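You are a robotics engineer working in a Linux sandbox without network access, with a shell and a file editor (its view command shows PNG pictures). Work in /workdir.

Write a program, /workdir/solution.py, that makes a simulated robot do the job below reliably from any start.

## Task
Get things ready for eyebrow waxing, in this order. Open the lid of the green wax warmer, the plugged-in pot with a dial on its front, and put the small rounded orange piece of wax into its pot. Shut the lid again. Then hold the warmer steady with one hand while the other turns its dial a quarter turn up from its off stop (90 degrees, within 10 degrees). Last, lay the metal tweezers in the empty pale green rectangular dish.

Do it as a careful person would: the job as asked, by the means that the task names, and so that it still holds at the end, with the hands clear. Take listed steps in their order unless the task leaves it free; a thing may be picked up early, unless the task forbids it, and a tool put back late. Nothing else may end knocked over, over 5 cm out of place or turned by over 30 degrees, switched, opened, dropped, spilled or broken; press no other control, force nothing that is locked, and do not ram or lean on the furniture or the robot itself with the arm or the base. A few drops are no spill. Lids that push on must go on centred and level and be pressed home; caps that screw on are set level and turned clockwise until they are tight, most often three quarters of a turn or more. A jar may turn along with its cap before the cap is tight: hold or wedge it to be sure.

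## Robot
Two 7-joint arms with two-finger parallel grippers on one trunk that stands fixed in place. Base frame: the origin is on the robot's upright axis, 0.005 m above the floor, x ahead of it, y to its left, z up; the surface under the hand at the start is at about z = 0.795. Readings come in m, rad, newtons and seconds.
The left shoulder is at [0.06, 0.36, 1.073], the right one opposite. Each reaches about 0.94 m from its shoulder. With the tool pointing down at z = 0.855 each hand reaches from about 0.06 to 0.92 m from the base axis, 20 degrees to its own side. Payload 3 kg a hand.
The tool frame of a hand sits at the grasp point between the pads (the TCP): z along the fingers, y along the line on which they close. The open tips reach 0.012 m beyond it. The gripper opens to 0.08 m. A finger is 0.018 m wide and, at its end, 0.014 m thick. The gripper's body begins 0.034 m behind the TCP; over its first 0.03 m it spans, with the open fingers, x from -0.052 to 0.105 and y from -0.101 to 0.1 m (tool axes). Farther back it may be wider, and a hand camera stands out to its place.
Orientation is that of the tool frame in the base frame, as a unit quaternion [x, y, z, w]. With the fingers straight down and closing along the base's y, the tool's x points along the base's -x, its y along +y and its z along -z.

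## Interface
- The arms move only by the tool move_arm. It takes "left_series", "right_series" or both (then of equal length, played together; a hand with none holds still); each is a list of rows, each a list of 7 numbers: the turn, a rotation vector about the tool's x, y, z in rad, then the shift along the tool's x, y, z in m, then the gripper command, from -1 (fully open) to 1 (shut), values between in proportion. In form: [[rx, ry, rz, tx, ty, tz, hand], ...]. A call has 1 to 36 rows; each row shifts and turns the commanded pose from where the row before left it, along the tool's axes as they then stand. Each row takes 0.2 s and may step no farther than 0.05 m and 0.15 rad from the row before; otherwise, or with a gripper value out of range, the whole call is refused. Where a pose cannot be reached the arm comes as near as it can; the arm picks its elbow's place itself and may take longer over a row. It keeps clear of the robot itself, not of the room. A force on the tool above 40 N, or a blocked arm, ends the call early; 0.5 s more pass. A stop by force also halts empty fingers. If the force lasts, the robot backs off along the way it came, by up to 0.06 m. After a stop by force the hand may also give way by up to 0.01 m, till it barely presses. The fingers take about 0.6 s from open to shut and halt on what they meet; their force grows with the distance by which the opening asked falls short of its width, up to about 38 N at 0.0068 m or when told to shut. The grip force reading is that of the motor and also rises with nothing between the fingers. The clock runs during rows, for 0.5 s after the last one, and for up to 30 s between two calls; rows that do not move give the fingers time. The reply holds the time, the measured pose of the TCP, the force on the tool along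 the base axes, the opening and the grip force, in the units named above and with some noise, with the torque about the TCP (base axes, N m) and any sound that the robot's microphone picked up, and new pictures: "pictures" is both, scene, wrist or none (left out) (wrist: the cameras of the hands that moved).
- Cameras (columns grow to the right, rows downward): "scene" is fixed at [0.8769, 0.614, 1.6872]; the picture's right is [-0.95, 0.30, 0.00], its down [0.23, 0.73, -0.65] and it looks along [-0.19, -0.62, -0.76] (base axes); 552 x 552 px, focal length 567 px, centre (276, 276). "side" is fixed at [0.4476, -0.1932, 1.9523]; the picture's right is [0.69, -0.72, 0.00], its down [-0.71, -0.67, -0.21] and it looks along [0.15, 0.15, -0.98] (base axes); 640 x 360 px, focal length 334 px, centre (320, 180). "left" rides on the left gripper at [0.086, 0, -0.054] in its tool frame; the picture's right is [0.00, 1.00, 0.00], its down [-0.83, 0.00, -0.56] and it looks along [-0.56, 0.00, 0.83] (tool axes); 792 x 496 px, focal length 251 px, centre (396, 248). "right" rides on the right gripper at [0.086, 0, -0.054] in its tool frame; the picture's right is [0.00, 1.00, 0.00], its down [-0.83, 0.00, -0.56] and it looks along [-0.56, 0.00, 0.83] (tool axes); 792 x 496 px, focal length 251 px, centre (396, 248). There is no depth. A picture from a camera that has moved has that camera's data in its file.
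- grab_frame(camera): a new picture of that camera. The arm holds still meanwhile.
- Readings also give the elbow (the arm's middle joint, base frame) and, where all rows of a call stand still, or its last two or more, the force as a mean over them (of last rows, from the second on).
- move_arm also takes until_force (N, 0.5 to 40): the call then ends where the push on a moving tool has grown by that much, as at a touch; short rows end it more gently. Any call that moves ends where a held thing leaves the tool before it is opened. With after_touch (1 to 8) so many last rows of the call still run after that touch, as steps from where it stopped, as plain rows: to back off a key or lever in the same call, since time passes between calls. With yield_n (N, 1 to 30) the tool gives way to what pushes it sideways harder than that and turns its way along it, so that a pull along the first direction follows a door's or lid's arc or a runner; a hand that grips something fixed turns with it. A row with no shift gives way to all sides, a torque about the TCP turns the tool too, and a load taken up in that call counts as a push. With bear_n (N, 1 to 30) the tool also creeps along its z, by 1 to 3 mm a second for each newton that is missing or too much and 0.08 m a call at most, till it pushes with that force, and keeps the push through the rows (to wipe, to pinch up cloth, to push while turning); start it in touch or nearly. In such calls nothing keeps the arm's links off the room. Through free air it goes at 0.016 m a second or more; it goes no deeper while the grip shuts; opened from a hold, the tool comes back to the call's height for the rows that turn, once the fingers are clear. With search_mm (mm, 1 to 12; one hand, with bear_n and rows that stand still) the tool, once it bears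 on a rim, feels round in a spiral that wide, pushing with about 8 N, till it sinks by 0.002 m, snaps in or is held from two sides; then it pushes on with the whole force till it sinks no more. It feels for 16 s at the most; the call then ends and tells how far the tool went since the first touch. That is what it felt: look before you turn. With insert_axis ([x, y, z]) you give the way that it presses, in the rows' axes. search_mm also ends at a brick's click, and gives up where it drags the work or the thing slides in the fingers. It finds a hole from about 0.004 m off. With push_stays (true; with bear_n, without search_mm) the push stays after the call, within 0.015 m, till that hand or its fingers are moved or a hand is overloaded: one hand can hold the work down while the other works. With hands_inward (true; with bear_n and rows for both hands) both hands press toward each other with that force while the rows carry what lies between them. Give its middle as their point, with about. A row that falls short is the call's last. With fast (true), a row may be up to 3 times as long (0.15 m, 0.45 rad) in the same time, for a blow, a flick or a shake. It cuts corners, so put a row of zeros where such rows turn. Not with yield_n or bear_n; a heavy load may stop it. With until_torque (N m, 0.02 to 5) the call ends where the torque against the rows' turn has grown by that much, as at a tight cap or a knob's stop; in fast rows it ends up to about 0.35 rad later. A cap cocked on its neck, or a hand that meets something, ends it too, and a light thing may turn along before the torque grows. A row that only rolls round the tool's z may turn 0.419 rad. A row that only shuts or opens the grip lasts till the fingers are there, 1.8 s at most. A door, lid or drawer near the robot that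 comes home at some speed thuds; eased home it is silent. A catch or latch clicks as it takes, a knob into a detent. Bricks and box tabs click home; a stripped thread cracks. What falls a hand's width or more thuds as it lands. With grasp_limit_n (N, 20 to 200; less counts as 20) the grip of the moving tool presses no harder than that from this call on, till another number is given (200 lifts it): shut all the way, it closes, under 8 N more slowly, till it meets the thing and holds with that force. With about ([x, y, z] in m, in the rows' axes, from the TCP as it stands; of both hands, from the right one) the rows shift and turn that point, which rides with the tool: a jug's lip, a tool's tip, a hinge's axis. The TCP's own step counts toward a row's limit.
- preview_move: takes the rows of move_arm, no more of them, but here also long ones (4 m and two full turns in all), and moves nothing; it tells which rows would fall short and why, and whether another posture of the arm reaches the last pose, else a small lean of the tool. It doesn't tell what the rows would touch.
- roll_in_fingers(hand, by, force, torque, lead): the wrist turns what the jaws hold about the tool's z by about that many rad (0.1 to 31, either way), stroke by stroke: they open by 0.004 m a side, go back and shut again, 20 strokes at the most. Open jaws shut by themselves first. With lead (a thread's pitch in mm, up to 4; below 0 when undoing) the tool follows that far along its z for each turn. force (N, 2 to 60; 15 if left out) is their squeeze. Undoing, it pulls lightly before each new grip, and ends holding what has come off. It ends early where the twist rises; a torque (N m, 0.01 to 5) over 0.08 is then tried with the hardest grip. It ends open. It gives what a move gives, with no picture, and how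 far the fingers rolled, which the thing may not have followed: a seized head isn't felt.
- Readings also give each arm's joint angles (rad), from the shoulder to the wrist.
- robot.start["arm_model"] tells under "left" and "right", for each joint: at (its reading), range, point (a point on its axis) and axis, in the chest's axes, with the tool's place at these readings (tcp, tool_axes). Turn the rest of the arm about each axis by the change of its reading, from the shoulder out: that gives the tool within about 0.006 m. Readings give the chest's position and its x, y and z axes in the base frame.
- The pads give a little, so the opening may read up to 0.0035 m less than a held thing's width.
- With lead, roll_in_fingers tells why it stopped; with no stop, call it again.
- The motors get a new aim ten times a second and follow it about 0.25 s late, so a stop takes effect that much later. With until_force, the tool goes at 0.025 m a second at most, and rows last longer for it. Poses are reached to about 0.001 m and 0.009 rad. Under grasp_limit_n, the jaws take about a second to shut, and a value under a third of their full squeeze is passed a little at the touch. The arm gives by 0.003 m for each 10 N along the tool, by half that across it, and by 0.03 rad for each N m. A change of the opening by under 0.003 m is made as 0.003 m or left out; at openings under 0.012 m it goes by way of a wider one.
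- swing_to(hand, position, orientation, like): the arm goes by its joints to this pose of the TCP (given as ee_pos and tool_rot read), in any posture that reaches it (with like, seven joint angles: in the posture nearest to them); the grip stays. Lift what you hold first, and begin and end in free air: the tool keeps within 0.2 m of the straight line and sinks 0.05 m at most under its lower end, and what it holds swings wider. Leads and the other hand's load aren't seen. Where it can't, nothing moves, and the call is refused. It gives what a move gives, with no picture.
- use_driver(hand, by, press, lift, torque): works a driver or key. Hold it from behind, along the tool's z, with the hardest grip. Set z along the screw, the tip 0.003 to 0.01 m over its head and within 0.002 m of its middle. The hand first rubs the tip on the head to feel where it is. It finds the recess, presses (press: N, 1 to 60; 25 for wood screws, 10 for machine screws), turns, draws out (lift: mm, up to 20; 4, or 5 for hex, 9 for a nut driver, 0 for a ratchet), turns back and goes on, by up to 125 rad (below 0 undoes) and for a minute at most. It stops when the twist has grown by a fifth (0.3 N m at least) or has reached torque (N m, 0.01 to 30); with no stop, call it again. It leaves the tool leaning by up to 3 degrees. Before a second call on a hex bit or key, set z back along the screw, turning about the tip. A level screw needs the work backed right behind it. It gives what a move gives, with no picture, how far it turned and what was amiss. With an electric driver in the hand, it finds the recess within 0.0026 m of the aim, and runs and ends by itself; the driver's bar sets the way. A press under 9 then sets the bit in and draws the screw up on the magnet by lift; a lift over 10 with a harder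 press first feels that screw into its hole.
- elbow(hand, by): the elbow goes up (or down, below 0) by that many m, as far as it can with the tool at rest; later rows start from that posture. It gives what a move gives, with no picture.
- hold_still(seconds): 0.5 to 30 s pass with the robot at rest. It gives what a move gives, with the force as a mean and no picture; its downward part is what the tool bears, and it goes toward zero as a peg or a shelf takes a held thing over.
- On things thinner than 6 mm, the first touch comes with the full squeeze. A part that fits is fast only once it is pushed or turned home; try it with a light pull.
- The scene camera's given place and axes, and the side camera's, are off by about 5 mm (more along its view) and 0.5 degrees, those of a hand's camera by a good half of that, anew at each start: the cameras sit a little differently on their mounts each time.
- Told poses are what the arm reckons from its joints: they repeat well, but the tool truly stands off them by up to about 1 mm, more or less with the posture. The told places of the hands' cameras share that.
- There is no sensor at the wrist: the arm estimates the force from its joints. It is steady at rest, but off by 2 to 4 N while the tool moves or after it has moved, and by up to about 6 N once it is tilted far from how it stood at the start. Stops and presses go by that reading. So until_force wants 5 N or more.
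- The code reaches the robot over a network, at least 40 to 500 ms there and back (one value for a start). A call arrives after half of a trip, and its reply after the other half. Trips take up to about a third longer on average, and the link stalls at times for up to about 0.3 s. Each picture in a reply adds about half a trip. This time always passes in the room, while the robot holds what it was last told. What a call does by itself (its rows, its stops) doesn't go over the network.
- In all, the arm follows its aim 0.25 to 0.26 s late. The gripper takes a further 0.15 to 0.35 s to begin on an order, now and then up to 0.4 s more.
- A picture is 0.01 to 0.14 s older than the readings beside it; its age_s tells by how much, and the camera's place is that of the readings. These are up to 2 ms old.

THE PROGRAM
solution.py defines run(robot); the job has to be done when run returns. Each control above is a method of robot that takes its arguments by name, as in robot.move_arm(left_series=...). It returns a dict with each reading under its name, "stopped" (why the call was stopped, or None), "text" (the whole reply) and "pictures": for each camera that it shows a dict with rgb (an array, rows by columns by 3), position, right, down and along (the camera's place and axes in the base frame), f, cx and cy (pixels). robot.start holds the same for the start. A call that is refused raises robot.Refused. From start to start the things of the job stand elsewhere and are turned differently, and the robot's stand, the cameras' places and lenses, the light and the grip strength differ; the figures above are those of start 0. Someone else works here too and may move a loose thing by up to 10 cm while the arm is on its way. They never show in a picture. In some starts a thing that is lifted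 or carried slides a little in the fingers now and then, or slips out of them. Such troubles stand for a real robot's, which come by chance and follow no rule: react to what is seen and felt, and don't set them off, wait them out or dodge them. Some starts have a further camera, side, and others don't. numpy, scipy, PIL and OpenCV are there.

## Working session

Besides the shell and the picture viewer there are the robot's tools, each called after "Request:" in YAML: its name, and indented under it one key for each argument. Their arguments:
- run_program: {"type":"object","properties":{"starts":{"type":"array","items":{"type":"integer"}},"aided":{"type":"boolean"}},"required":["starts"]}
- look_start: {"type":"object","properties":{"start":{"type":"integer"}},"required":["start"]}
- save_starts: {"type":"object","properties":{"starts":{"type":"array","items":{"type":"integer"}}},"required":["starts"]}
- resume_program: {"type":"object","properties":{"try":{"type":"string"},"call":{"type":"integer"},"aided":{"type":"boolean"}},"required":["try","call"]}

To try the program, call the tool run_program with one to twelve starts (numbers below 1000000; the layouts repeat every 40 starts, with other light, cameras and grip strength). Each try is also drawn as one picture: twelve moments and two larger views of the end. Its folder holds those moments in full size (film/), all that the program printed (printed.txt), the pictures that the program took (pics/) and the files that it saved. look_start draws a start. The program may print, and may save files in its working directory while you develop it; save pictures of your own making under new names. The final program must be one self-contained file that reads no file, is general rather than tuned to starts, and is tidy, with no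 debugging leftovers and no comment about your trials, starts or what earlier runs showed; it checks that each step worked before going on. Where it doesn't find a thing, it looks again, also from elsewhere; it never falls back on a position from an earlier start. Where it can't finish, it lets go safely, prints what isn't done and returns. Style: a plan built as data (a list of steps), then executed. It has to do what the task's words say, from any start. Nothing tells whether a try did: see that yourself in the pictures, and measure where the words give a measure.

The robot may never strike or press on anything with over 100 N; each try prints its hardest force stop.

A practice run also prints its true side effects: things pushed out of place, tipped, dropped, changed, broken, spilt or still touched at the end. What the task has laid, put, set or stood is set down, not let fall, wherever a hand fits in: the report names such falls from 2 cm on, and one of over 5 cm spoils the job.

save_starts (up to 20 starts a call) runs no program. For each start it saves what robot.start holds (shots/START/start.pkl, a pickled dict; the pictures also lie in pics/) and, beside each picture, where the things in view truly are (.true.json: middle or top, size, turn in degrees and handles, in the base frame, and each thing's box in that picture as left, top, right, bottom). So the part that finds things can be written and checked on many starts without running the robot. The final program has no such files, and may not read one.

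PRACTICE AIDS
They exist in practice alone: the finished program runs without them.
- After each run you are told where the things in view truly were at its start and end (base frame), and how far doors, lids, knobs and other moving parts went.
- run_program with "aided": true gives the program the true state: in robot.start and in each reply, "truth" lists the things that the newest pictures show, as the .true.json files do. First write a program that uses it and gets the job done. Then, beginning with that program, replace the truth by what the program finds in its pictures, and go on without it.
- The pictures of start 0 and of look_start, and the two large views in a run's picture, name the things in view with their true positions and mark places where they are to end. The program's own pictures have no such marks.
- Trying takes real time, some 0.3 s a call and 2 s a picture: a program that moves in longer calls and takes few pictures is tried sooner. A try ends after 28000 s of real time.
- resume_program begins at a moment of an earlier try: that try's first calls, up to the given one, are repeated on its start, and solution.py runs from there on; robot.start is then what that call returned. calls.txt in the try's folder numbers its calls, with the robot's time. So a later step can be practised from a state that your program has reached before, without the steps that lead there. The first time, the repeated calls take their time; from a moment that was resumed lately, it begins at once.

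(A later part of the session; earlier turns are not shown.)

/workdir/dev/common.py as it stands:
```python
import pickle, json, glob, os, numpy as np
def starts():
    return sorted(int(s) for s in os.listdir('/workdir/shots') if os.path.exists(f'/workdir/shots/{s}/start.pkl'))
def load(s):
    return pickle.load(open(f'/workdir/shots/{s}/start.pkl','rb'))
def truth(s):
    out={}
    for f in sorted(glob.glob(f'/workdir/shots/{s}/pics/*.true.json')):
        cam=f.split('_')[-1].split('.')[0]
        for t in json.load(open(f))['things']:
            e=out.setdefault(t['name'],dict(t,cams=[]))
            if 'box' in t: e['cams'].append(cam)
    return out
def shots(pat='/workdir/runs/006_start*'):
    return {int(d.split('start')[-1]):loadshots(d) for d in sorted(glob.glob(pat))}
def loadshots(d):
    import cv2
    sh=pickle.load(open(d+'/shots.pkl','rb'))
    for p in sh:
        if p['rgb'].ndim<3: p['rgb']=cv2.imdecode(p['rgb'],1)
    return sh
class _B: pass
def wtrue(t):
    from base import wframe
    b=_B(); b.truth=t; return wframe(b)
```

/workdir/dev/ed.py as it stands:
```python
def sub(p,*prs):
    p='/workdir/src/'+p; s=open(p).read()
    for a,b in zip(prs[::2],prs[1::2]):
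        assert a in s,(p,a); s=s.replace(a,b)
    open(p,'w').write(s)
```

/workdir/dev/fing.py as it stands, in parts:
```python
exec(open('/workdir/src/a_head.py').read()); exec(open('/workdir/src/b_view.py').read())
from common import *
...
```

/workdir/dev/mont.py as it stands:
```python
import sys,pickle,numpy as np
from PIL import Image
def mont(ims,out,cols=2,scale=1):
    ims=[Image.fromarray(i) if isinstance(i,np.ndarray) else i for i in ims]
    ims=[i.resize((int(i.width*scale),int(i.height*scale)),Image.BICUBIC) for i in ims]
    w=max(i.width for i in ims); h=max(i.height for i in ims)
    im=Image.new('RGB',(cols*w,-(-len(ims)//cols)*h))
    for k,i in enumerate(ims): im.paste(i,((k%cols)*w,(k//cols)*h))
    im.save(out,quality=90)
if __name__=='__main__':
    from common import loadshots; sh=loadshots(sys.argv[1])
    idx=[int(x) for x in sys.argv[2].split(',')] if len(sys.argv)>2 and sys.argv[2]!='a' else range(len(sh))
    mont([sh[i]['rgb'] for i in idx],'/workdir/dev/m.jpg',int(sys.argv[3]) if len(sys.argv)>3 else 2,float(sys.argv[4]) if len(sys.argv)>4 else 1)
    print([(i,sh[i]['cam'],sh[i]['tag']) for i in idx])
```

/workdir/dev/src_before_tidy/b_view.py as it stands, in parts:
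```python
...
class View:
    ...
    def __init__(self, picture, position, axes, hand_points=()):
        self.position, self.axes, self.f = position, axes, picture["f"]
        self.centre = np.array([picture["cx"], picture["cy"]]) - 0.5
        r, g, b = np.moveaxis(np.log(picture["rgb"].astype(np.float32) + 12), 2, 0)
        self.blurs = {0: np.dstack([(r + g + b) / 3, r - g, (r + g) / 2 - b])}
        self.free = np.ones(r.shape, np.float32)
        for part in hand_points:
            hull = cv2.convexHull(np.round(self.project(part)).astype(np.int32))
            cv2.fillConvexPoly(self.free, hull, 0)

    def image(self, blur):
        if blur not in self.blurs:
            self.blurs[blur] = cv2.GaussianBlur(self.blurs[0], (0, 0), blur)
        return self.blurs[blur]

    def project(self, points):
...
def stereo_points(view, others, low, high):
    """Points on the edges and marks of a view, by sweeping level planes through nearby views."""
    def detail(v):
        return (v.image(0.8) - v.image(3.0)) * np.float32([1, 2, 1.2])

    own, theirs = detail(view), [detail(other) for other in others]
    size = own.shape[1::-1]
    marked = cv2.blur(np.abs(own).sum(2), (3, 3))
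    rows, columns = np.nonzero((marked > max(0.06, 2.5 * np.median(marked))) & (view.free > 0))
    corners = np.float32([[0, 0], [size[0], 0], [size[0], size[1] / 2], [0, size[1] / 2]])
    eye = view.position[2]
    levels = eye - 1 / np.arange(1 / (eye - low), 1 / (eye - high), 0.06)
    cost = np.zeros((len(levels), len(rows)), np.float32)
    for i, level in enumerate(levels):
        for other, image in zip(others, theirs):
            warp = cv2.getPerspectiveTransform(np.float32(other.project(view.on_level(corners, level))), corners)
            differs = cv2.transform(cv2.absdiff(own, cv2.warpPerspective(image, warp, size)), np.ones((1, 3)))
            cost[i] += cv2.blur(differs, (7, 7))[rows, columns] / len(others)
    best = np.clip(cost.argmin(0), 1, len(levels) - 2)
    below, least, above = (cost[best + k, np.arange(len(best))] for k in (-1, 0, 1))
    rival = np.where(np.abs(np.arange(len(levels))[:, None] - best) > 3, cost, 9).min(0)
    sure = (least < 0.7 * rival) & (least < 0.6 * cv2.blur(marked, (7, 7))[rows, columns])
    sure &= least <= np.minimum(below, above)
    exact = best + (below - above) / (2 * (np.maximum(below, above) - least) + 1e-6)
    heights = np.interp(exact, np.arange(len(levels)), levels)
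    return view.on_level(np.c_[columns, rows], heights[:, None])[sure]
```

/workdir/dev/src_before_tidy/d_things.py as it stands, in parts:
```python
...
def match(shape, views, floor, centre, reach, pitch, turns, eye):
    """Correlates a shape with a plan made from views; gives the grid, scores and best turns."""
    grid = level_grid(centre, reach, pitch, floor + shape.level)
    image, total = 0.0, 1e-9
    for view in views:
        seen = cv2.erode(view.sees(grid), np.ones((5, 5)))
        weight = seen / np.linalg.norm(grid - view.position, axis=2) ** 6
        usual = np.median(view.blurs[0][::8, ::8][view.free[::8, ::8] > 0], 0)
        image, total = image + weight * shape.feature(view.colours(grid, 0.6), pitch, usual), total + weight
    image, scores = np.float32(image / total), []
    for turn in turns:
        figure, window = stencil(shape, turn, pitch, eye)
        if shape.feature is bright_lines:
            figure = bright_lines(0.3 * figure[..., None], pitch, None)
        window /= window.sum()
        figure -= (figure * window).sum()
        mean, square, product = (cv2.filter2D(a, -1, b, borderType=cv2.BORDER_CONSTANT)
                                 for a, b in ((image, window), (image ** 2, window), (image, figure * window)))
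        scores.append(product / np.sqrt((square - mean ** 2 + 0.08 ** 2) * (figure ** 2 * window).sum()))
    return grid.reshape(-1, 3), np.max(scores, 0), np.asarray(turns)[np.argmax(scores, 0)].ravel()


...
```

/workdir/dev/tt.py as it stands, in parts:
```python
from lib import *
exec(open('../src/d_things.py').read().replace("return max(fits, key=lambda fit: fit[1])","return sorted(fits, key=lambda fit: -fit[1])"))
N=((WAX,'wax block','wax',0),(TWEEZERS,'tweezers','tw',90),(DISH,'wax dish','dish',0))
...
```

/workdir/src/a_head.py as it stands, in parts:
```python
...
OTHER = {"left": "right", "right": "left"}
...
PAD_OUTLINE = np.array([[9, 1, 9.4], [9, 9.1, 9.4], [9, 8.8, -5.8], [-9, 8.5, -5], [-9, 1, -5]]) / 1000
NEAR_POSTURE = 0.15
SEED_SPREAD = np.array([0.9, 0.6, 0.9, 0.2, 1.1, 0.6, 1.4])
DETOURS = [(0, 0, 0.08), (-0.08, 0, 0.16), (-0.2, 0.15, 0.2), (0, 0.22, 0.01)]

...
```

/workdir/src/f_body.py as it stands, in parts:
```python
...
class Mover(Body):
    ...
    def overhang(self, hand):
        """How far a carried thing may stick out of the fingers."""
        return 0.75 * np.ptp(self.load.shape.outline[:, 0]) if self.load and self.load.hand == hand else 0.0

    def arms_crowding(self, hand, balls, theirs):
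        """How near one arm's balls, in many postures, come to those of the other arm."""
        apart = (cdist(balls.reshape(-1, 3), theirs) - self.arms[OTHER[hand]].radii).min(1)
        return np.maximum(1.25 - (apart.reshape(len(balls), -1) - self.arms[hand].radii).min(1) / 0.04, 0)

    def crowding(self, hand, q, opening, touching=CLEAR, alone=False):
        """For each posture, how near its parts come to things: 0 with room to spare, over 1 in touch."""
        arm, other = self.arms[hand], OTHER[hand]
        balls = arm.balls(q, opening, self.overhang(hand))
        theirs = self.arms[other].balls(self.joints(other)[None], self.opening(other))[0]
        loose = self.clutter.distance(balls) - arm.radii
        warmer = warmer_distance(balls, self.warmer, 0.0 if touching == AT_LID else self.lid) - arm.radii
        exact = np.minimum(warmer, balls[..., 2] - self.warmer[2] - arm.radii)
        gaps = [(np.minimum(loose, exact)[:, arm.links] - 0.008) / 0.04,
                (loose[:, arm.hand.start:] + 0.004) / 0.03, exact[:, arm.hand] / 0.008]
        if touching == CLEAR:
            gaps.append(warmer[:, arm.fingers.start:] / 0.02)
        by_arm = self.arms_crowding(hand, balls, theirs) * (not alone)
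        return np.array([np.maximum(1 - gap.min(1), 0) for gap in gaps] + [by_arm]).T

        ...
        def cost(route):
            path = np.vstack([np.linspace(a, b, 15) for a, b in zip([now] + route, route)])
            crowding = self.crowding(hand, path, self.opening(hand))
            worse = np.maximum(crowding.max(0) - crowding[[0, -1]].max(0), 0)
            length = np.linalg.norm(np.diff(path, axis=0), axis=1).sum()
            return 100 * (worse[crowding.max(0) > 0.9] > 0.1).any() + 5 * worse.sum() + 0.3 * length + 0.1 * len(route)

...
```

```bash
cd /workdir && cat src/g_job.py src/h_plan.py
```

```text
# ---------------------------------------------------------------- the job

def tip_drop(tilt):
    """How far the lowest edge of the fingertips lies under the TCP."""
    return TIP * np.cos(np.radians(tilt)) + 0.009 * abs(np.sin(np.radians(tilt)))


def way_down(spot, heading, tilt):
    """From a place with a good view, down till the fingertips stand on a spot."""
    end = (spot + tip_drop(tilt) * Z, aim(heading, tilt))
    return [backed(end, 0.13), *(shifted(end, z * Z) for z in (0.06, 0.024, 0))]


class Job(Mover):
    """The steps. Each one looks before it acts and raises Trouble unless it sees that it worked."""

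    def __init__(self, robot):
        super().__init__(robot)
        self.level_known, self.mistaken, self.sought, self.handled = False, [], [], set()
        self.survey_shifts = itertools.cycle((0.0, 0.09, -0.04))

    def at(self, point, axes):
        """A tool pose, given in the warmer's frame."""
        return place(self.warmer, point), spin(Z, self.warmer[3]) @ axes

    # ------------------------------------------------------------ looking

    def survey(self):
        """Finds the warmer and maps what stands around it."""
        aside, views = next(self.survey_shifts), {hand: [] for hand in HANDS}
        for hand in HANDS:
            stations = [(np.array([x, (y + aside) * SIDE[hand], ROUGH_COUNTER + z]), aim(0, 15))
                        for x, y, z in STATIONS]
            if self.clutter:
                self.park(OTHER[hand])
                self.go([Option(hand, 0, stations)])
            for station in stations:
                self.move(hand, [station], step=0.045)
                views[hand].append(self.look(hand))
        pose, quality = max((find_warmer(seen, ROUGH_COUNTER) for seen in views.values()), key=lambda fit: fit[1])
        if quality < WARMER_LEAST:
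            raise Trouble("the wax warmer is not to be seen")
        self.warmer, self.lid, self.level_known = pose, lid_angle(sum(views.values(), []), pose), False
        points = [stereo_points(seen[1], seen[::2], pose[2] - 0.04, pose[2] + 0.35) for seen in views.values()]
        self.clutter = Clutter(np.vstack(points), pose)

    def see_warmer(self, hand):
        """Measures the warmer's pose from where the hand is; gives the view."""
        view = self.look(hand)
        pose, quality = find_warmer([view], self.warmer[2], self.warmer, self.level_known)
        if quality < WARMER_LEAST:
            raise Lost("the wax warmer is no longer where it was")
        self.warmer = pose
        return view

    def near_warmer(self, options, opening=JAW, touching=CLEAR):
        """Goes to the start of a way at the warmer, following it if it has been moved; gives the view."""
        for _ in range(4):
            before = self.warmer
            view = self.see_warmer(self.go(options(), opening, touching).hand)
            if not has_moved(before, self.warmer):
                return view
        raise Lost("the wax warmer does not stay in its place")

    def read_lid(self, hand):
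        """Measures the lid from half to the side, where its angle shows best."""
        self.jaws(hand, JAW)
        axes = aim(0, 32 + max(self.lid, 0) / 8)
        view = self.near_warmer(lambda: [
            Option(hand, abs(28 - aside) / 10, [self.at(turn @ [-0.13, 0, 0.21], turn @ axes)])
            for aside in (28, 18, 8) for turn in [spin(Z, -aside * SIDE[hand])]])
        self.lid = lid_angle([view], self.warmer)
        return self.lid

    def face_warmer(self, hands):
        """Measures the warmer from low in front of it; gives the view."""
        def options(among):
            return [Option(hand, 20 * z, [self.at([-0.115, 0.01, z], aim(0, tilt))])
                    for hand in among for z in (0.13, 0.15, 0.17) for tilt in (40, 52)]

        hand = self.prefer(options(hands))
        self.jaws(hand, JAW)
        return self.near_warmer(lambda: options([hand]))

    def read_dial(self):
        angle = dial_angle(self.face_warmer(HANDS), self.warmer)
        if angle is None:
            raise Trouble("the dial's pointer is not to be seen")
        return angle

    def search(self, *shapes):
        """Finds loose things on the counter, looking from other places until they show."""
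        found = {shape.name: (None, 0.0) for shape in shapes}
        for x, y, z in LOOKOUTS:
            views = []
            for hand in sorted(HANDS, key=lambda hand: -self.pose(hand)[0][0]):
                self.jaws(hand, JAW)
                self.go([Option(hand, 0, [(np.array([x, y * SIDE[hand], self.warmer[2] + z]), aim())])])
                views.append(self.look(hand))
            for shape in shapes:
                doubted = [spot for name, spot in self.mistaken if name == shape.name]
                fit = find_shape(shape, views, self.warmer[2], doubted=doubted)
                found[shape.name] = max(found[shape.name], fit, key=lambda fit: fit[1])
            if all(found[shape.name][1] > shape.sure for shape in shapes):
                break
        for shape in shapes:
            if found[shape.name][1] < shape.least:
                raise Trouble(f"no {shape.name} to be seen")
        return [found[shape.name][0] for shape in shapes]

    def near_thing(self, shape, pose, options, opening):
        """Brings a hand over a loose thing, following it if it has been moved; gives the way down and its pose."""
        for _ in range(4):
            before, view = pose, self.look(self.go(options(pose, None), opening).hand)
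            pose, quality = find_shape(shape, [view], pose[2], pose[:2], (0.18, 0.18))
            if quality > shape.least - 0.06 and not has_moved(before, pose, shape.symmetry):
                return self.go(options(pose, view), opening), pose
            if quality < shape.least:
                break
        self.mistaken.append((shape.name, before))
        raise Trouble(f"no {shape.name} at the expected place")

    # ------------------------------------------------------------ taking and setting down

    def lower(self, hand, way, onto=False):
        """Goes down a way, gently at the end; with onto, till the fingertips have felt the ground."""
        self.move(hand, way[:-1], step=0.02)
        self.move(hand, [shifted(way[-1], -0.005 * Z * onto)], step=0.002, until_force=6)
        return np.linalg.norm(self.pose(hand)[0] - way[-1][0])

    def take(self, shape, pose, options, opening, onto=False):
        """Picks a thing up, with a last look from just above it. After misses, other grips get a turn."""
        misses = sum(not has_moved(pose, spot, 0) for spot in self.sought)
        self.sought.append(pose)

        def varied(*seen):
            rng = np.random.default_rng(misses)
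            return [option._replace(cost=option.cost + 0.3 * misses * rng.random()) for option in options(*seen)]

        chosen, pose = self.near_thing(shape, pose, varied, opening)
        hand, way = chosen.hand, chosen.way
        self.jaws(hand, opening - 0.01 * (misses % 2))
        self.move(hand, way[:-1], step=0.02)
        seen, _ = find_shape(shape, [self.look(hand)], pose[2], pose[:2], (0.08, 0.08))
        if (misses or not has_moved(pose, seen, 0)) and self.lower(hand, way[-2:], onto) < 0.008:
            self.jaws(hand, 0)
            self.load = Load(hand, shape, chosen)
            self.handled.add(shape.name)
        self.move(hand, way[1::-1], step=0.015)
        self.check_load(shape)

    def check_load(self, shape):
        if not self.carries():
            raise Trouble(f"no {shape.name} in the fingers")

    def carries(self):
        if self.load and self.opening(self.load.hand) < self.load.shape.thinnest:
            self.load = None
        return self.load is not None

    def jaws(self, hand, opening):
        """Leaves alone the fingers that carry something."""
        return self.opening(hand) if self.carries() and self.load.hand == hand else super().jaws(hand, opening)

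    def release(self, way, by):
        hand, self.load = self.load.hand, None
        self.jaws(hand, self.opening(hand) + by)
        self.move(hand, way, step=0.015)

    def let_go(self):
        """Sets a carried thing back down where it was taken."""
        if self.carries():
            chosen = self.go([self.load.source._replace(cost=0)], self.opening(self.load.hand))
            self.lower(chosen.hand, chosen.way)
            self.release(chosen.way[1::-1], 0.016)

    # ------------------------------------------------------------ lid

    def tab_pose(self, angle, tilts, outward=0.0, deeper=0.0):
        """The pinch on the lid's tab; the tool's tilt runs between two values as the lid opens."""
        point = lid_points(TAB - outward * X, angle)
        return backed(self.at(point, aim(0, np.interp(angle, (0, 90), tilts))), 0.006 - deeper)

    def lid_options(self, goals, hands):
        """Ways to the tab and with it round the hinge, with some reach to spare at the end."""
        options = []
        for hand, (number, goal), *tilts in itertools.product(hands, enumerate(goals), (42, 52), (62, 74, 86)):
            arc = [self.tab_pose(angle, tilts) for angle in np.linspace(self.lid, goal + 2, 7)]
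            cost = 0.3 * number + (abs(tilts[0] - 52) + abs(tilts[1] - 74)) / 100
            options.append(Option(hand, cost, [backed(arc[0], 0.04), *arc], (goal, tilts)))
        return options

    def near_tab(self, hand, goals):
        """Brings the hand before the tab; gives the first goal in reach and the tilts for it."""
        self.jaws(hand, TAB_OPENING)
        return self.go(self.lid_options(goals, [hand]), TAB_OPENING, AT_LID).detail

    def lead_lid(self, hand, goal, tilts, draw=0.0):
        """Pinches the lid's tab and leads it to an angle, drawing the warmer that much nearer."""
        shares, upright = np.linspace(0, 1, 17), self.lid / 90
        # A flattened arc bears down on the light warmer instead of lifting it.
        poses = [self.tab_pose(self.lid + share * (goal - self.lid), tilts, 0.002 * upright - sag, 0.003 * upright)
                 for share, sag in zip(shares, 0.0015 * np.sin(np.pi * shares))]
        pinch, *arc = (shifted(pose, -draw * min(4 * share, 1) * X) for pose, share in zip(poses, shares))
        try:
            if not self.move(hand, [backed(pinch, 0.04), pinch], step=0.005, until_force=8):
                raise Trouble("the fingers met something on their way to the lid's tab")
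            if abs(self.jaws(hand, 0) - TAB_WIDTH) > 0.006:
                raise Trouble("the fingers missed the lid's tab")
            self.lid = max(goal, 0)
            if self.move(hand, arc[:-2], step=0.008):
                self.move(hand, arc[-2:], step=0.0015, until_force=12)
        finally:
            self.jaws(hand, TAB_OPENING)
            self.move(hand, [backed(self.pose(hand), 0.04)], step=0.015)

    def lift_lid(self, hand):
        """Raises the lid by its tab. A warmer that stands too far off to open wide is drawn nearer."""
        self.face_warmer([hand])
        self.level_known = True
        goal, tilts = self.near_tab(hand, LID_GOALS)
        self.lead_lid(hand, LID_RAISED, tilts, 0.004 * max(LID_WIDE - goal, 0))
        if self.read_lid(hand) < LID_RAISED - 10:
            raise Trouble("the lid did not follow the fingers")

    def push_lid(self, hand, goal, tilts):
        """Pushes the raised lid on with shut fingers; a pinch would drag the warmer along."""
        self.jaws(hand, 0)
        arc = [self.tab_pose(angle - PUSH_LAG, tilts, -0.004) for angle in np.linspace(self.lid - 6, goal, 7)]
        self.move(hand, [backed(arc[0], 0.025), *arc], step=0.005, until_force=12)
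        self.lid = goal
        self.move(hand, [backed(self.pose(hand), 0.04)], step=0.015)

    def open_lid(self):
        hand = self.prefer(self.lid_options(LID_GOALS, HANDS), TAB_OPENING, AT_LID)
        if self.read_lid(hand) < LID_RAISED - 10:
            self.lift_lid(hand)
        if self.lid < LID_OPEN:
            self.push_lid(hand, *self.near_tab(hand, LID_GOALS))
            if self.read_lid(hand) < LID_OPEN:
                raise Trouble(f"the lid stands at {self.lid:.0f} degrees")

    def shut_lid(self):
        if self.read_lid(max(HANDS, key=lambda hand: self.pose(hand)[0][0])) <= LID_SHUT:
            return
        hand = self.prefer(self.lid_options([LID_HOME], HANDS), TAB_OPENING, AT_LID)
        self.lead_lid(hand, *self.near_tab(hand, [LID_HOME]))
        if self.read_lid(hand) > LID_SHUT:
            raise Trouble(f"the lid stands at {self.lid:.0f} degrees")

    # ------------------------------------------------------------ wax

    def pot_options(self, hands):
        """Ways past the open lid into the pot; the deeper the better."""
        options, levels = [], (0.078, 0.082, 0.086, 0.09)
        for hand, heading, tilt, z in itertools.product(hands, (0, 12, 24), (14, 22, 30, 38), levels):
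            turn = spin(Z, -heading * SIDE[hand])
            for height in (0.15, 0.2):
                points = turn @ [-0.11, 0, height], [-0.008, 0, z + 0.055], [-0.002, 0, z]
                options.append(Option(hand, 150 * (z - 0.078) + tilt / 100 + 4 * height,
                                      [self.at(point, turn @ aim(0, tilt)) for point in points]))
        return options

    @staticmethod
    def wax_options(hand, pose, view):
        """Grips from above; with a view, those count less whose fingers would not land on bare counter."""
        options, tips = [], [[x, y, 0.005] for x in (-0.009, 0, 0.009) for y in (-0.04, -0.033, 0.033, 0.04)]
        for heading in range(-180, 180, 30):
            spots = place([*pose[:3], heading], tips)
            marks = strength(view.colours(spots) - view.colours(spots, 5.0)).mean() if view else 0
            for tilt in (0, 12, 22, -15, -30):
                grip = (pose[:3] + (0.005 + tip_drop(tilt)) * Z, aim(heading, tilt))
                grip = shifted(grip, -0.005 * grip[1][:, 2] * [1, 1, 0])
                options.append(Option(hand, abs(tilt - 10) / 60 + abs(heading) / 600 + 8 * max(marks - 0.06, 0),
                                      [shifted(grip, z * Z) for z in (0.11, 0.06, 0.03, 0)]))
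        return options

    def hand_for_pot(self, hands):
        return self.prefer(self.pot_options(hands), 2 * WAX_RADIUS, AT_BODY)

    def wax_in_pot(self, hand):
        self.jaws(hand, JAW)
        view = self.near_warmer(lambda: [
            Option(hand, tilt / 100, [self.at([-0.04, 0, 0.2], aim(-heading * SIDE[hand], tilt))])
            for heading in (0, 12, 24) for tilt in (14, 22, 30)])
        pose, quality = find_shape(WAX, [view], self.warmer[2] + POT_FLOOR, self.warmer[:2], (0.06, 0.06))
        return quality > 0.5 and np.linalg.norm(pose[:2] - self.warmer[:2]) < POT_RADIUS

    def load_wax(self):
        if not self.carries():
            if self.lid < LID_OPEN:
                self.open_lid()
            if WAX.name in self.handled and self.wax_in_pot(self.hand_for_pot(HANDS)):
                return
            pose, = self.search(WAX)
            able = [hand for hand in HANDS if self.rank(self.wax_options(hand, pose, None), WAX_OPENING, alone=True)]
            self.take(WAX, pose, partial(self.wax_options, self.hand_for_pot(able)), WAX_OPENING)
        hand = self.load.hand
        self.near_warmer(lambda: self.pot_options([hand]), 2 * WAX_RADIUS, AT_BODY)
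        way = self.go(self.pot_options([hand]), 2 * WAX_RADIUS, AT_BODY).way
        self.check_load(WAX)
        if self.lower(hand, way) > 0.015:
            self.move(hand, way[1:2])
            raise Trouble("the hand met something on its way into the pot")
        self.release(way[1:2], 0.008)
        if not self.wax_in_pot(hand):
            raise Trouble("the wax is not to be seen in the pot")

    # ------------------------------------------------------------ dial

    def dial_pose(self, tilt, lean):
        """The grip on the dial, camera up, leaning clockwise about the dial's axis."""
        turn, reach = spin(X, lean), PANEL_X - 0.0025 - tip_drop(90 - tilt)
        return self.at(DIAL_FACE * [0, 1, 1] + turn @ [reach, 0, 0.001], turn @ aim(0, tilt, 180))

    def dial_options(self, hand):
        """The low dial leaves the wide hand room only for short strokes between two leans."""
        options = []
        for tilt, (low, high) in itertools.product((30, 34, 39, 45, 52, 60), LEANS):
            middle = self.dial_pose(tilt, (low + high) / 2)
            way = [shifted(middle, spin(Z, self.warmer[3]) @ [-0.11, 0.025 * SIDE[hand], 0.07]), backed(middle, 0.035),
                   self.dial_pose(tilt, low), self.dial_pose(tilt, high)]
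            options.append(Option(hand, 12 / (high - low), way, (tilt, low, high)))
        return options

    def hold_options(self, hand):
        """The warmer is too wide for the jaws, so one pad goes on its lid and one against its side."""
        options, slope = [], np.degrees(np.arcsin((LID_TOP - HOLD_POINT[2]) / JAW))
        places = [side * around for side in (1, -1) for around in range(30, 151, 15)]
        for around, skew, lean, roll in itertools.product(places, (-30, -15, 0, 15, 30), range(-50, 51, 10), (0, 180)):
            turn, axes = spin(Z, around), aim(180 + skew, slope, 90) @ spin(Y, lean)
            pad = [0.009 * np.sign(-axes[2, 0].round(3)), JAW / 2 * np.sign(-axes[2, 1]), TIP]
            touch = self.at(turn @ (HOLD_POINT - axes @ pad), turn @ axes @ spin(Z, roll))
            options.append(Option(hand, (abs(skew) + abs(lean) / 2) / 100, [touch, shifted(touch, 0.045 * Z)]))
        return options

    def share_out(self):
        """The ways of the holding and of the turning hand that leave each other the most room."""
        least, pair = np.inf, None
        for hand in HANDS:
            holds = self.rank(self.hold_options(hand), JAW, AT_BODY, seeds=5)
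            balls = self.arms[hand].balls(np.reshape([hold.postures[0] for hold in holds], (-1, 7)), JAW)
            for turn in self.rank(self.dial_options(OTHER[hand]), DIAL_OPENING, AT_BODY, seeds=20):
                cost = turn.cost + np.array([hold.cost for hold in holds])
                open_to = np.flatnonzero(cost < least)
                if not open_to.size:
                    break
                crowding = np.max([self.arms_crowding(hand, balls[open_to], theirs)
                                   for theirs in self.arms[turn.hand].balls(turn.postures, DIAL_OPENING)], 0)
                cost = cost[open_to] + np.where(crowding < 0.9, 4 * crowding ** 2, np.inf)
                if cost.min() < least:
                    least, pair = cost.min(), (holds[open_to[cost.argmin()]], turn)
        if pair is None:
            raise Cramped("there is no room for both hands at the warmer")
        return pair

    def steady(self, hand, touch, above):
        """Presses one pad on the lid, closes the other against the side, and keeps pressing."""
        self.move(hand, [above, shifted(touch, -0.008 * Z)], step=0.003, until_force=6)
        for opening in (JAW, HOLD_OPENING):
            self.jaws(hand, opening)
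            self.play(hand, np.zeros((8, 6)), bear_n=HOLD_FORCE, push_stays=True, insert_axis=(-Z @ touch[1]).tolist())
        if abs(self.pose(hand)[0][2] - touch[0][2]) > 0.012:
            raise Trouble("the holding hand missed the warmer")

    def twist_dial(self, hand, by):
        self.jaws(hand, JAW)
        before = self.warmer
        self.near_warmer(lambda: self.dial_options(hand), DIAL_OPENING, AT_BODY)
        if has_moved(before, self.warmer):
            raise Trouble("the warmer has left the holding hand")
        self.jaws(hand, DIAL_OPENING)
        chosen = self.go(self.dial_options(hand), DIAL_OPENING, AT_BODY)
        (afar, ahead, *_), (tilt, low, high) = chosen.way, chosen.detail
        count = int(abs(by) / (high - low)) + 1
        stroke = [self.dial_pose(tilt, (low + high) / 2 + share * by / count) for share in np.linspace(-0.5, 0.5, 5)]
        try:
            self.move(hand, [ahead, backed(stroke[0], 0.025)], step=0.02)
            if not self.move(hand, stroke[:1], step=0.004, until_force=8):
                raise Trouble("the fingers met something on their way to the dial")
            for number in range(count):
                if number:
                    self.jaws(hand, DIAL_OPENING)
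                    self.move(hand, stroke[-2::-1])
                if abs(self.jaws(hand, 0) - 2 * DIAL_RADIUS) > 0.006:
                    raise Trouble("the fingers missed the dial")
                self.move(hand, stroke[1:], turn=0.08)
        finally:
            self.jaws(hand, DIAL_OPENING)
            self.move(hand, [backed(self.pose(hand), 0.025), ahead, afar], step=0.02)

    def turn_dial(self):
        missing = DIAL_GOAL - self.read_dial()
        if abs(missing) > DIAL_TOLERANCE:
            self.clear_hands()
            hold, turn = self.share_out()
            self.travel(turn.hand, turn.postures[0])
            self.jaws(hold.hand, JAW)
            self.travel(hold.hand, hold.postures[1])
            try:
                self.steady(hold.hand, *hold.way)
                self.twist_dial(turn.hand, missing)
            finally:
                self.jaws(hold.hand, JAW)
                away = shifted(self.pose(hold.hand), 0.004 * Z), hold.way[1]
                self.move(hold.hand, [backed(pose, 0.012) for pose in away], step=0.005)
            self.park(hold.hand)
            missing = DIAL_GOAL - self.read_dial()
        if abs(missing) > DIAL_TOLERANCE:
            raise Trouble(f"the dial stands at {DIAL_GOAL - missing:.0f} degrees")

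    # ------------------------------------------------------------ tweezers

    @staticmethod
    def tweezers_options(hand, pose, view=None):
        """Upright grips, best at the widest part: a leaning pad would squeeze the wedge shape out."""
        options = []
        for along, sense, skew in itertools.product((TWEEZERS_BELLY, 0.0, -TWEEZERS_BELLY), (1, -1), SKEWS):
            way = way_down(place(pose, along * X), pose[3] + bearing(sense * X) + skew, 0)
            options.append(Option(hand, 30 * (TWEEZERS_BELLY - along) + abs(skew) / 25, way, along * sense))
        return options

    @staticmethod
    def dish_options(hand, ahead, pose, view=None):
        """Ways into the dish for a hand that holds the tweezers so far ahead of their middle."""
        options = []
        for sense, skew, tilt in itertools.product((1, -1), SKEWS, (0, 12, -12, -24)):
            heading = pose[3] + bearing(sense * X) + skew
            way = way_down(place([*pose[:3], heading], [ahead, 0, DISH_FLOOR]), heading, tilt)
            options.append(Option(hand, abs(tilt) / 8 + abs(skew) / 40, way))
        return options

    def tweezers_in_dish(self, hand, spot):
        self.jaws(hand, JAW)
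        view = self.look(hand)
        dish, _ = find_shape(DISH, [view], self.warmer[2], spot[:2], (0.12, 0.12))
        pose, quality = find_shape(TWEEZERS, [view], dish[2] + DISH_FLOOR, dish[:2], (0.07, 0.07))
        ends = (place(pose, TWEEZERS.outline) - dish[:3]) @ spin(Z, dish[3])
        inside = np.abs(ends[:, :2]) + 0.004 < [DISH_LENGTH / 2, DISH_WIDTH / 2]
        return quality > TWEEZERS.least - 0.1 and inside.all()

    def lay_tweezers(self):
        if self.carries():
            dish, = self.search(DISH)
        else:
            dish, pose = self.search(DISH, TWEEZERS)
            takes = [best for hand in HANDS
                     for best in self.rank(self.tweezers_options(hand, pose), TWEEZERS_OPENING, alone=True)[:1]]
            hand = self.prefer([lay._replace(cost=lay.cost + take.cost) for take in takes
                                for lay in self.dish_options(take.hand, take.detail, dish)], TWEEZERS_OPENING)
            self.take(TWEEZERS, pose, partial(self.tweezers_options, hand), TWEEZERS_OPENING, onto=True)
        hand = self.load.hand
        options = partial(self.dish_options, hand, self.load.source.detail)
        way = self.near_thing(DISH, dish, options, TWEEZERS_OPENING)[0].way
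        self.check_load(TWEEZERS)
        if self.lower(hand, way, onto=True) > 0.012:
            self.move(hand, way[1::-1])
            raise Trouble("the hand met something on its way into the dish")
        self.release(way[1::-1], 0.012)
        if not self.tweezers_in_dish(hand, way[-1][0]):
            raise Trouble("the tweezers are not to be seen in the dish")


# ---------------------------------------------------------------- the plan

Step = namedtuple("Step", "name action tries")

PLAN = [
    Step("find the wax warmer", Job.survey, 3),
    Step("open the warmer's lid", Job.open_lid, 4),
    Step("put the wax into the pot", Job.load_wax, 6),
    Step("shut the lid", Job.shut_lid, 4),
    Step("hold the warmer and turn its dial a quarter turn", Job.turn_dial, 4),
    Step("see that the lid has stayed shut", Job.shut_lid, 3),
    Step("lay the tweezers in the dish", Job.lay_tweezers, 6),
    Step("take the hands away", Job.clear_hands, 2),
]
GIVING_UP = [Step("set down what is held", Job.let_go, 2), PLAN[-1]]


def attempt(job, step):
    """Tries a step until it has worked or its tries are used up."""
    lost = False
    for number in range(step.tries):
        try:
            if number:
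                job.call("hold_still", seconds=1.0)
            if lost:
                job.survey()
                lost = False
            step.action(job)
            return True
        except (Trouble, job.robot.Refused) as trouble:
            print(f"{step.name}: {trouble}")
            job.setbacks += 1
            lost = lost or isinstance(trouble, Lost) or (isinstance(trouble, Cramped) and number > 0)
    return False


def run(robot):
    job = Job(robot)
    for number, step in enumerate(PLAN):
        if not attempt(job, step):
            for last in GIVING_UP if job.clutter else []:
                attempt(job, last)
            print("Not done: " + "; ".join(left.name for left in PLAN[number:]))
            return
    print("Done.")
```

```bash
cd /workdir && cat dev/mock.py dev/lib.py dev/z_dev.py; ls runs/033_start1016 runs/026_start200
```

```text
from lib import *
import lib
if not os.path.exists('pts.npy'):
    sh=views(loadshots('../runs/008_start22')); v=[p['view'] for p in sh]
    P=np.vstack([stereo_points(v[2],[v[1],v[3]],.76,1.15),stereo_points(v[6],[v[5],v[7]],.76,1.15)])
    np.save('pts.npy',(P-[.833,-.063,.803])@spin(Z,-2.7))
PTS=np.load('pts.npy')
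class R:
    class Refused(Exception): pass
def mock(s,cls=None):
    r=R(); r.start=load(s); j=(cls or Mover)(r); T=truth(s); O,Rw,yaw=wtrue(T); j.warmer=np.array([*O,yaw]); j.T=T
    j.clutter=Clutter(place([*O,yaw if yaw<15 else 6],PTS),j.warmer)
    def setq(h,q):
        p,a=j.arms[h].tool(q); j.readings.update({h+'_joint angles':q,h+'_ee_pos':p,h+'_tool_rot':Rotation.from_matrix(a).as_quat()}); return True
    def move(h,way,*a,**k):
        q=j.joints(h)[None]
        for w in way: q,ok=j.arms[h].solve(q,*w)
        return setq(h,q[0]) and ok[0]
    def jaws(h,w,**k): j.readings[h+'_grip_width']=w; return w
    j.swing=setq; j.move=move; j.jaws=jaws
    for h in HANDS: j.park(h)
    return j
def replay(d,k=-1):
    """a job with the clutter of a recorded run, and the warmer as believed at picture k"""
    sh=views(loadshots('../runs/'+d)); r=R(); r.start=pickle.load(open(f'../runs/{d}/start.pkl','rb'))
    j=mock(12,Job); j.arms={h:Arm(r.start,h) for h in HANDS}; j.readings.update(r.start); it=iter(sh); j.look=lambda h:next(it)['view']; j.clutter=None; j.survey()
    j.warmer=sh[k]['warmer']; j.lid=sh[k]['lid']; j.sh=sh; j.clear_hands(); return j
def hmap(j,balls=()):
    H=j.clutter.height; im=cv2.applyColorMap(np.uint8(np.clip(H/.25,0,1)*255),cv2.COLORMAP_JET)[...,::-1]; im=cv2.resize(im,None,fx=6,fy=6,interpolation=0)
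    f=lambda p:tuple(np.int32(((p[:2]-j.clutter.origin[:2])/j.clutter.PITCH+.5)*6)[::-1])
    cv2.circle(im,f(j.warmer),int(.075/.008*6),(0,255,0)); cv2.circle(im,f(place(j.warmer,DIAL_FACE)),6,(0,255,0))
    for p,r in balls: cv2.circle(im,f(p),int(r/.008*6),(255,255,255))
    return im[::-1,::-1][:560,200:1000].copy()
import glob as _g
for _f in sorted(_g.glob('/workdir/src/[a-y]_*.py')): exec(compile(open(_f).read(),_f,'exec'))
from common import *
from mont import mont
import time,sys
np.set_printoptions(precision=2,suppress=True,linewidth=200)
def draw(rgb,view,ends,box=None,zoom=3,gain=None,col=(255,255,0),pts=None,pad=12):
    px=view.project(ends) if len(ends) else np.zeros((0,2))
    pp=view.project(pts) if pts is not None else np.zeros((0,2))
    al=np.vstack([px,pp])
    if box is None: box=[*np.maximum(al.min(0)-pad,0).astype(int),*(al.max(0)+pad).astype(int)]
    im=rgb[box[1]:box[3],box[0]:box[2]]
    if im.size==0: return np.zeros((50,50,3),np.uint8)
    if zoom>20: zoom=zoom/max(im.shape[:2])
    im=np.clip(im*(gain or 235/max(np.percentile(im,99.5),1)),0,255).astype(np.uint8)
    im=cv2.resize(im,None,fx=zoom,fy=zoom,interpolation=cv2.INTER_CUBIC)
    f=lambda p:tuple(np.round(((np.clip(p,-999,1999)-box[:2]+.5)*zoom-.5)*8).astype(int))
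    for a,b in zip(px[0::2],px[1::2]):
        m=(a+b)/2; d=unit(b-a)*2.5/zoom; cv2.line(im,f(m-d),f(m+d),col,1,cv2.LINE_AA,3)
    for p in pp: cv2.circle(im,f(p),8,(0,255,255),-1,cv2.LINE_AA,3)
    return im
def rawview(p,shift=0):
    ax=np.array([p['right'],p['down'],p['along']],float).T
    return View(p,np.array(p['position'])+ax@(np.zeros(3)+shift),ax)
def views(sh):
    off={}
    for p in sh:
        h=p['cam']
        if h not in HANDS: p['view']=rawview(p); continue
        if h not in off: off[h]=camera_offset(p,*p['pose'][h],p['width'][h])
        p['view']=hand_view(p,off[h],*p['pose'][h],p['width'][h])
    return sh


# ---- dev logging
import pickle as _pk, time as _tm, traceback as _tb, builtins as _bi
np.set_printoptions(precision=3, suppress=True, linewidth=220)
_LOG=open('log.txt','w'); _T={}; _SH=[]
def log(*a): _bi.print(*a,file=_LOG,flush=True)
def print(*a): _bi.print(*a); log('PRINT',*a)
def _who(): return '/'.join(f.name for f in _tb.extract_stack()[:-2] if f.filename==_who.__code__.co_filename and f.name not in('run','_run','call','play','<lambda>','<listcomp>','_w','_call','_look','_choose','execute','attempt'))
Body.force=lambda self,h:np.array(self.readings[h+'_contact_force'])
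_c0=Body.call; _N=[0]
def _wt():
    piv=np.array(_T['wax warmer lid']['pivot']); d=np.array(_T['wax warmer dial']['pivot'])
    yaw=bearing(piv-d)-np.degrees(np.arctan2(-.01,.151)); Rw=spin(Z,yaw)
    return np.array([*(piv-Rw@[.0685,0,.101]+d-Rw@[-.0825,.01,.041])/2,yaw])
def _call(self,name,**k):
    for t in self.robot.start.get('truth',[]): _T.setdefault(t['name'],t)
    try: r=_c0(self,name,**k)
    except Exception as e: log('REFUSED',_who(),name,e); raise
    _N[0]+=1
    for t in r.get('truth',[]): _T[t['name']]=t
    if name!='grab_frame':
        h=k.get('hand') or ('left' if 'left_series' in k else 'right'); p=self.pose(h)[0]; W=getattr(self,'warmer',None)
        extra=[l for l in r['text'].split('\n') if l and not l.startswith(("left","right","chest","time_s"))]
        log(_N[0],r['time_s'],_who(),h[0],p,'' if W is None else np.round(1000*(p-W[:3])@spin(Z,W[3]),1),'F',self.force(h),*(['oF',self.force(OTHER[h]),round(1000*(self.pose(OTHER[h])[0][2]-W[2]),1)] if 'twist' in _who() else []),'w',self.opening(h),*([self.readings[h+'_finger_force']] if 'steady' in _who() else []),*(['STOP',r['stopped'][11:75]] if r['stopped'] else []),*[e[:150] for e in extra if not e.startswith('stopped')],*(['dq',np.abs(self.joints(h)-k['like']).max().round(2)] if 'like' in k else []))
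    else: self._pic=r['pictures'][k['camera']]
    return r
Body.call=_call
_l0=Body.look
def _look(self,cam):
    v=_l0(self,cam); p=dict(self._pic); p.update(cam=cam,tag=_who(),truth=dict(_T),pose={h:self.pose(h) for h in HANDS},width={h:self.opening(h) for h in HANDS},joints={h:self.joints(h) for h in HANDS},warmer=getattr(self,'warmer',None),lid=getattr(self,'lid',None))
    p['rgb']=cv2.imencode('.png',p['rgb'])[1]
    _SH.append(p); log(_N[0],'pic',len(_SH)-1,cam,p['tag'],*(['TRUE W',_wt(),'lid',_T['wax warmer lid']['now'],'dial',_T['wax warmer dial']['now']] if 'wax warmer dial' in _T and 'wax warmer lid' in _T else [])); return v
Body.look=_look
def _wrap(n):
    f=globals()[n]
    def _w(*a,**k):
        t=_tm.process_time(); r=f(*a,**k); log('  ',n,getattr(a[0],'name',''),r,'%.1fs'%(_tm.process_time()-t)); return r
    globals()[n]=_w
for _n in('find_warmer','lid_angle','dial_angle','find_shape'): _wrap(_n)
_ch=Mover.rank
def _choose(self,options,*a,**k):
    t=_tm.process_time(); r=_ch(self,options,*a,**k)
    if r: o=r[0]; log('   rank',_who(),len(options),len(r),o.hand,'cost %.2f'%o.cost,o.detail,'crowd',self.crowding(o.hand,o.postures,*a[:3]).max(0).round(2),'q',o.postures[0].round(2),'%.1fs'%(_tm.process_time()-t))
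    else: log('   rank',_who(),'NONE')
    return r
Mover.rank=_choose
_run=run
def run(robot):
    try: _run(robot)
    finally:
        _pk.dump(_SH,open('shots.pkl','wb')); _pk.dump({k:v for k,v in robot.start.items() if k!='pictures'},open('start.pkl','wb'))
runs/026_start200:
calls.txt
film
film.png
log.txt
pics
printed.txt
shots.pkl
solution.py
start.pkl

runs/033_start1016:
calls.txt
film
film.png
pics
printed.txt
solution.py
```

```bash
cd /workdir/dev && cat ed.py && cat > p1.py <<'E'
from ed import sub
sub('b_view.py',
'''        self.blurs = {0: np.dstack([(r + g + b) / 3, r - g, (r + g) / 2 - b])}
''','''        self.sharp = np.dstack([(r + g + b) / 3, r - g, (r + g) / 2 - b])
        self.blur, self.blurred = 0, self.sharp
''',
'''        if blur not in self.blurs:
            self.blurs[blur] = cv2.GaussianBlur(self.blurs[0], (0, 0), blur)
        return self.blurs[blur]
''','''        if blur != self.blur:
            self.blur, self.blurred = blur, cv2.GaussianBlur(self.sharp, (0, 0), blur)
        return self.blurred
''',
'''    rival = np.where(np.abs(np.arange(len(levels))[:, None] - best) > 3, cost, 9).min(0)
''','''    rival = cost.min(0, initial=9, where=[np.abs(i - best) > 3 for i in range(len(levels))])
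''')
sub('d_things.py',
'view.blurs[0][::8, ::8]','view.sharp[::8, ::8]',
'''    image, scores = np.float32(image / total), []
''','''    image = np.float32(image / total)
    scores, turned = np.full(image.shape, -np.inf), np.zeros(image.shape)
''',
'''        scores.append(product / np.sqrt((square - mean ** 2 + 0.08 ** 2) * (figure ** 2 * window).sum()))
    return grid.reshape(-1, 3), np.max(scores, 0), np.asarray(turns)[np.argmax(scores, 0)].ravel()
''','''        score = product / np.sqrt((square - mean ** 2 + 0.08 ** 2) * (figure ** 2 * window).sum())
        scores, turned = np.maximum(scores, score), np.where(score > scores, turn, turned)
    return grid.reshape(-1, 3), scores, turned.ravel()
''')
sub('f_body.py',
'''        arm, other = self.arms[hand], OTHER[hand]
        balls = arm.balls(q, opening, self.overhang(hand))
''','''        if len(q) > BATCH:
            return np.vstack([self.crowding(hand, half, opening, touching, alone) for half in np.array_split(q, 2)])
        arm, other = self.arms[hand], OTHER[hand]
        balls = arm.balls(q, opening, self.overhang(hand))
''',
'''        apart = (cdist(balls.reshape(-1, 3), theirs) - self.arms[OTHER[hand]].radii).min(1)
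''','''        if len(balls) > BATCH:
            return np.hstack([self.arms_crowding(hand, half, theirs) for half in np.array_split(balls, 2)])
        apart = (cdist(balls.reshape(-1, 3), theirs) - self.arms[OTHER[hand]].radii).min(1)
''')
sub('a_head.py','''NEAR_POSTURE = 0.15
''','''NEAR_POSTURE = 0.15
BATCH = 200  # postures rated at once; more would take much memory
''')
E
PYTHONPATH=. python p1.py && grep -n blurs ../src/*.py *.py | head; OMP_NUM_THREADS=1 python mem.py 026_start200 | tail -22
```

```text
def sub(p,*prs):
    p='/workdir/src/'+p; s=open(p).read()
    for a,b in zip(prs[::2],prs[1::2]):
        assert a in s,(p,a); s=s.replace(a,b)
    open(p,'w').write(s)
../src/c_warmer.py:43:def fit_warmer(views, pose, spread, blurs=(1.1, 0.9)):
../src/c_warmer.py:56:    for blur in blurs if views else ():
final_v1.py:173:        self.blurs = {0: np.dstack([(r + g + b) / 3, r - g, (r + g) / 2 - b])}
final_v1.py:180:        if blur not in self.blurs:
final_v1.py:181:            self.blurs[blur] = cv2.GaussianBlur(self.blurs[0], (0, 0), blur)
final_v1.py:182:        return self.blurs[blur]
final_v1.py:336:def fit_warmer(views, pose, spread, blurs=(1.1, 0.9)):
final_v1.py:349:    for blur in blurs if views else ():
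final_v1.py:461:        usual = np.median(view.blurs[0][::8, ::8][view.free[::8, ::8] > 0], 0)
final_v2.py:174:        self.blurs = {0: np.dstack([(r + g + b) / 3, r - g, (r + g) / 2 - b])}
hand_view        peak +14 kept +6 rss 170 max 169 0.0s
clutter          peak +85 kept +7 rss 199 max 259 0.2s
find_warmer      peak +35 kept +14 rss 203 max 259 4.9s
find_warmer      peak +35 kept +14 rss 217 max 259 5.0s
lid_angle        peak +8 kept +0 rss 217 max 259 0.5s
stereo_points    peak +97 kept +1 rss 235 max 302 1.2s
stereo_points    peak +71 kept +1 rss 235 max 302 1.0s
clutter          peak +85 kept +7 rss 228 max 314 0.1s
rank             peak +34 kept +1 rss 247 max 314 2.4s
rank             peak +15 kept +0 rss 247 max 314 0.4s
rank             peak +34 kept +0 rss 254 max 314 2.2s
rank             peak +15 kept +0 rss 254 max 314 0.3s
share_out        peak +20 kept +0 rss 254 max 314 25.8s
[('left', np.float64(1.297), array([ 0.33,  1.23, -0.07,  0.61,  0.53,  0.97, -3.24])), ('right', np.float64(1.688), array([-1.52, -0.83,  2.05,  2.05, -0.71,  0.13, -1.67]))]
find_shape       peak +28 kept +0 rss 256 max 314 0.1s
(array([0.5 , 0.37, 0.81, 0.  ]), 0.9741933941841125)
find_shape       peak +28 kept +0 rss 256 max 314 1.6s
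(array([  0.77,   0.38,   0.81, 270.5 ]), 0.5489155054092407)
find_shape       peak +28 kept +0 rss 256 max 314 1.4s
(array([  0.43,  -0.33,   0.81, 108.  ]), 0.4948153495788574)
rank             peak +16 kept +0 rss 256 max 314 0.6s
rank             peak +12 kept +0 rss 256 max 314 0.2s
```

Request:
run_program:
  starts: [1001]
  aided: true

```text
start 1001: the program ran to its end; ended at 417 s after 242 calls; force stops 0; side effects: none; picture: runs/034_start1001/film.png
truly, at the start (base frame, m): wax warmer lid middle [0.885, -0.064, 0.938], turned to 18.0 degrees (shut 0.0, open 100.0); wax block middle [0.474, 0.156, 0.818], turned -167.0 degrees; wax warmer middle [0.877, -0.064, 0.858], turned -95.0 degrees; wax warmer dial middle [0.792, -0.046, 0.85], turned to 0.0 degrees (shut 0.0, open 140.0); tweezers middle [0.401, -0.214, 0.812], turned 20.0 degrees; wax dish middle [0.441, -0.408, 0.818], turned 148.0 degrees; dabber dish middle [0.645, -0.174, 0.899], slid to -0.0 (shut 0.0, open 0.004); makeup mirror head middle [0.88, -0.305, 1.041], turned to 0.0 degrees (shut 0.0, open 40.0); gel pot lid middle [0.636, -0.284, 0.836], turned -95.0 degrees; first false fingernail middle [0.63, -0.352, 0.829], turned -95.0 degrees; second false fingernail middle [0.629, -0.368, 0.829], turned -95.0 degrees; third false fingernail middle [0.627, -0.384, 0.829], turned -95.0 degrees; fourth false fingernail middle [0.626, -0.4, 0.829], turned -95.0 degrees; first false fingernail middle [0.68, -0.356, 0.829], turned -95.0 degrees; fifth false fingernail middle [0.625, -0.415, 0.829], turned -95.0 degrees; second false fingernail middle [0.679, -0.372, 0.829], turned -95.0 degrees
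truly, at the end (base frame, m): wax warmer lid middle [0.872, -0.063, 0.918], turned to -0.0 degrees (shut 0.0, open 100.0); wax block middle [43.44, 13.926, -99.982], turned -178.0 degrees; wax warmer middle [0.869, -0.063, 0.858], turned -95.0 degrees; wax warmer dial middle [0.784, -0.045, 0.85], turned to 89.5 degrees (shut 0.0, open 140.0); tweezers middle [0.442, -0.406, 0.816], turned 59.0 degrees; wax dish middle [0.442, -0.406, 0.818], turned 147.0 degrees; fifth false fingernail middle [0.625, -0.415, 0.829], turned -95.0 degrees; fourth false fingernail middle [0.626, -0.4, 0.829], turned -95.0 degrees; third false fingernail middle [0.627, -0.384, 0.829], turned -95.0 degrees; second false fingernail middle [0.629, -0.368, 0.829], turned -95.0 degrees; first false fingernail middle [0.63, -0.352, 0.829], turned -95.0 degrees; press-on nail stand middle [0.627, -0.384, 0.818], turned -95.0 degrees
truly, parts that move: wax warmer lid turns from 0 (shut) to 100 (open) degrees: 18 at the start, 0 to 92.2 on the way, -0 at the end; wax warmer dial turns from 0 (shut) to 140 (open) degrees: 0 at the start, 0 to 89.5 on the way, 89.5 at the end; dabber dish slides from 0 (shut) to 4 (open) mm: -0 at the start, -0 to -0 on the way, -0 at the end; makeup mirror head turns from 0 (shut) to 40 (open) degrees: 0 at the start, 0 to 0 on the way, 0 at the end; mirror light button slides from 0 (shut) to 2 (open) mm: -0 at the start, -0 to -0 on the way, -0 at the end; roller set switch turns from -11 (shut) to 11 (open) degrees: -11 at the start, -11 to -11 on the way, -11 at the end; roller set lid turns from 0 (shut) to 92 (open) degrees: -0 at the start, -0 to -0 on the way, -0 at the end; nail care drawer slides from 0 (shut) to 425 (open) mm: 0 at the start, 0 to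 0 on the way, 0 at the end
put the wax into the pot: no arm gets there with room to spare
put the wax into the pot: no arm gets there with room to spare
put the wax into the pot: no arm gets there with room to spare
put the wax into the pot: no arm gets there with room to spare
put the wax into the pot: no arm gets there with room to spare
Done.
```

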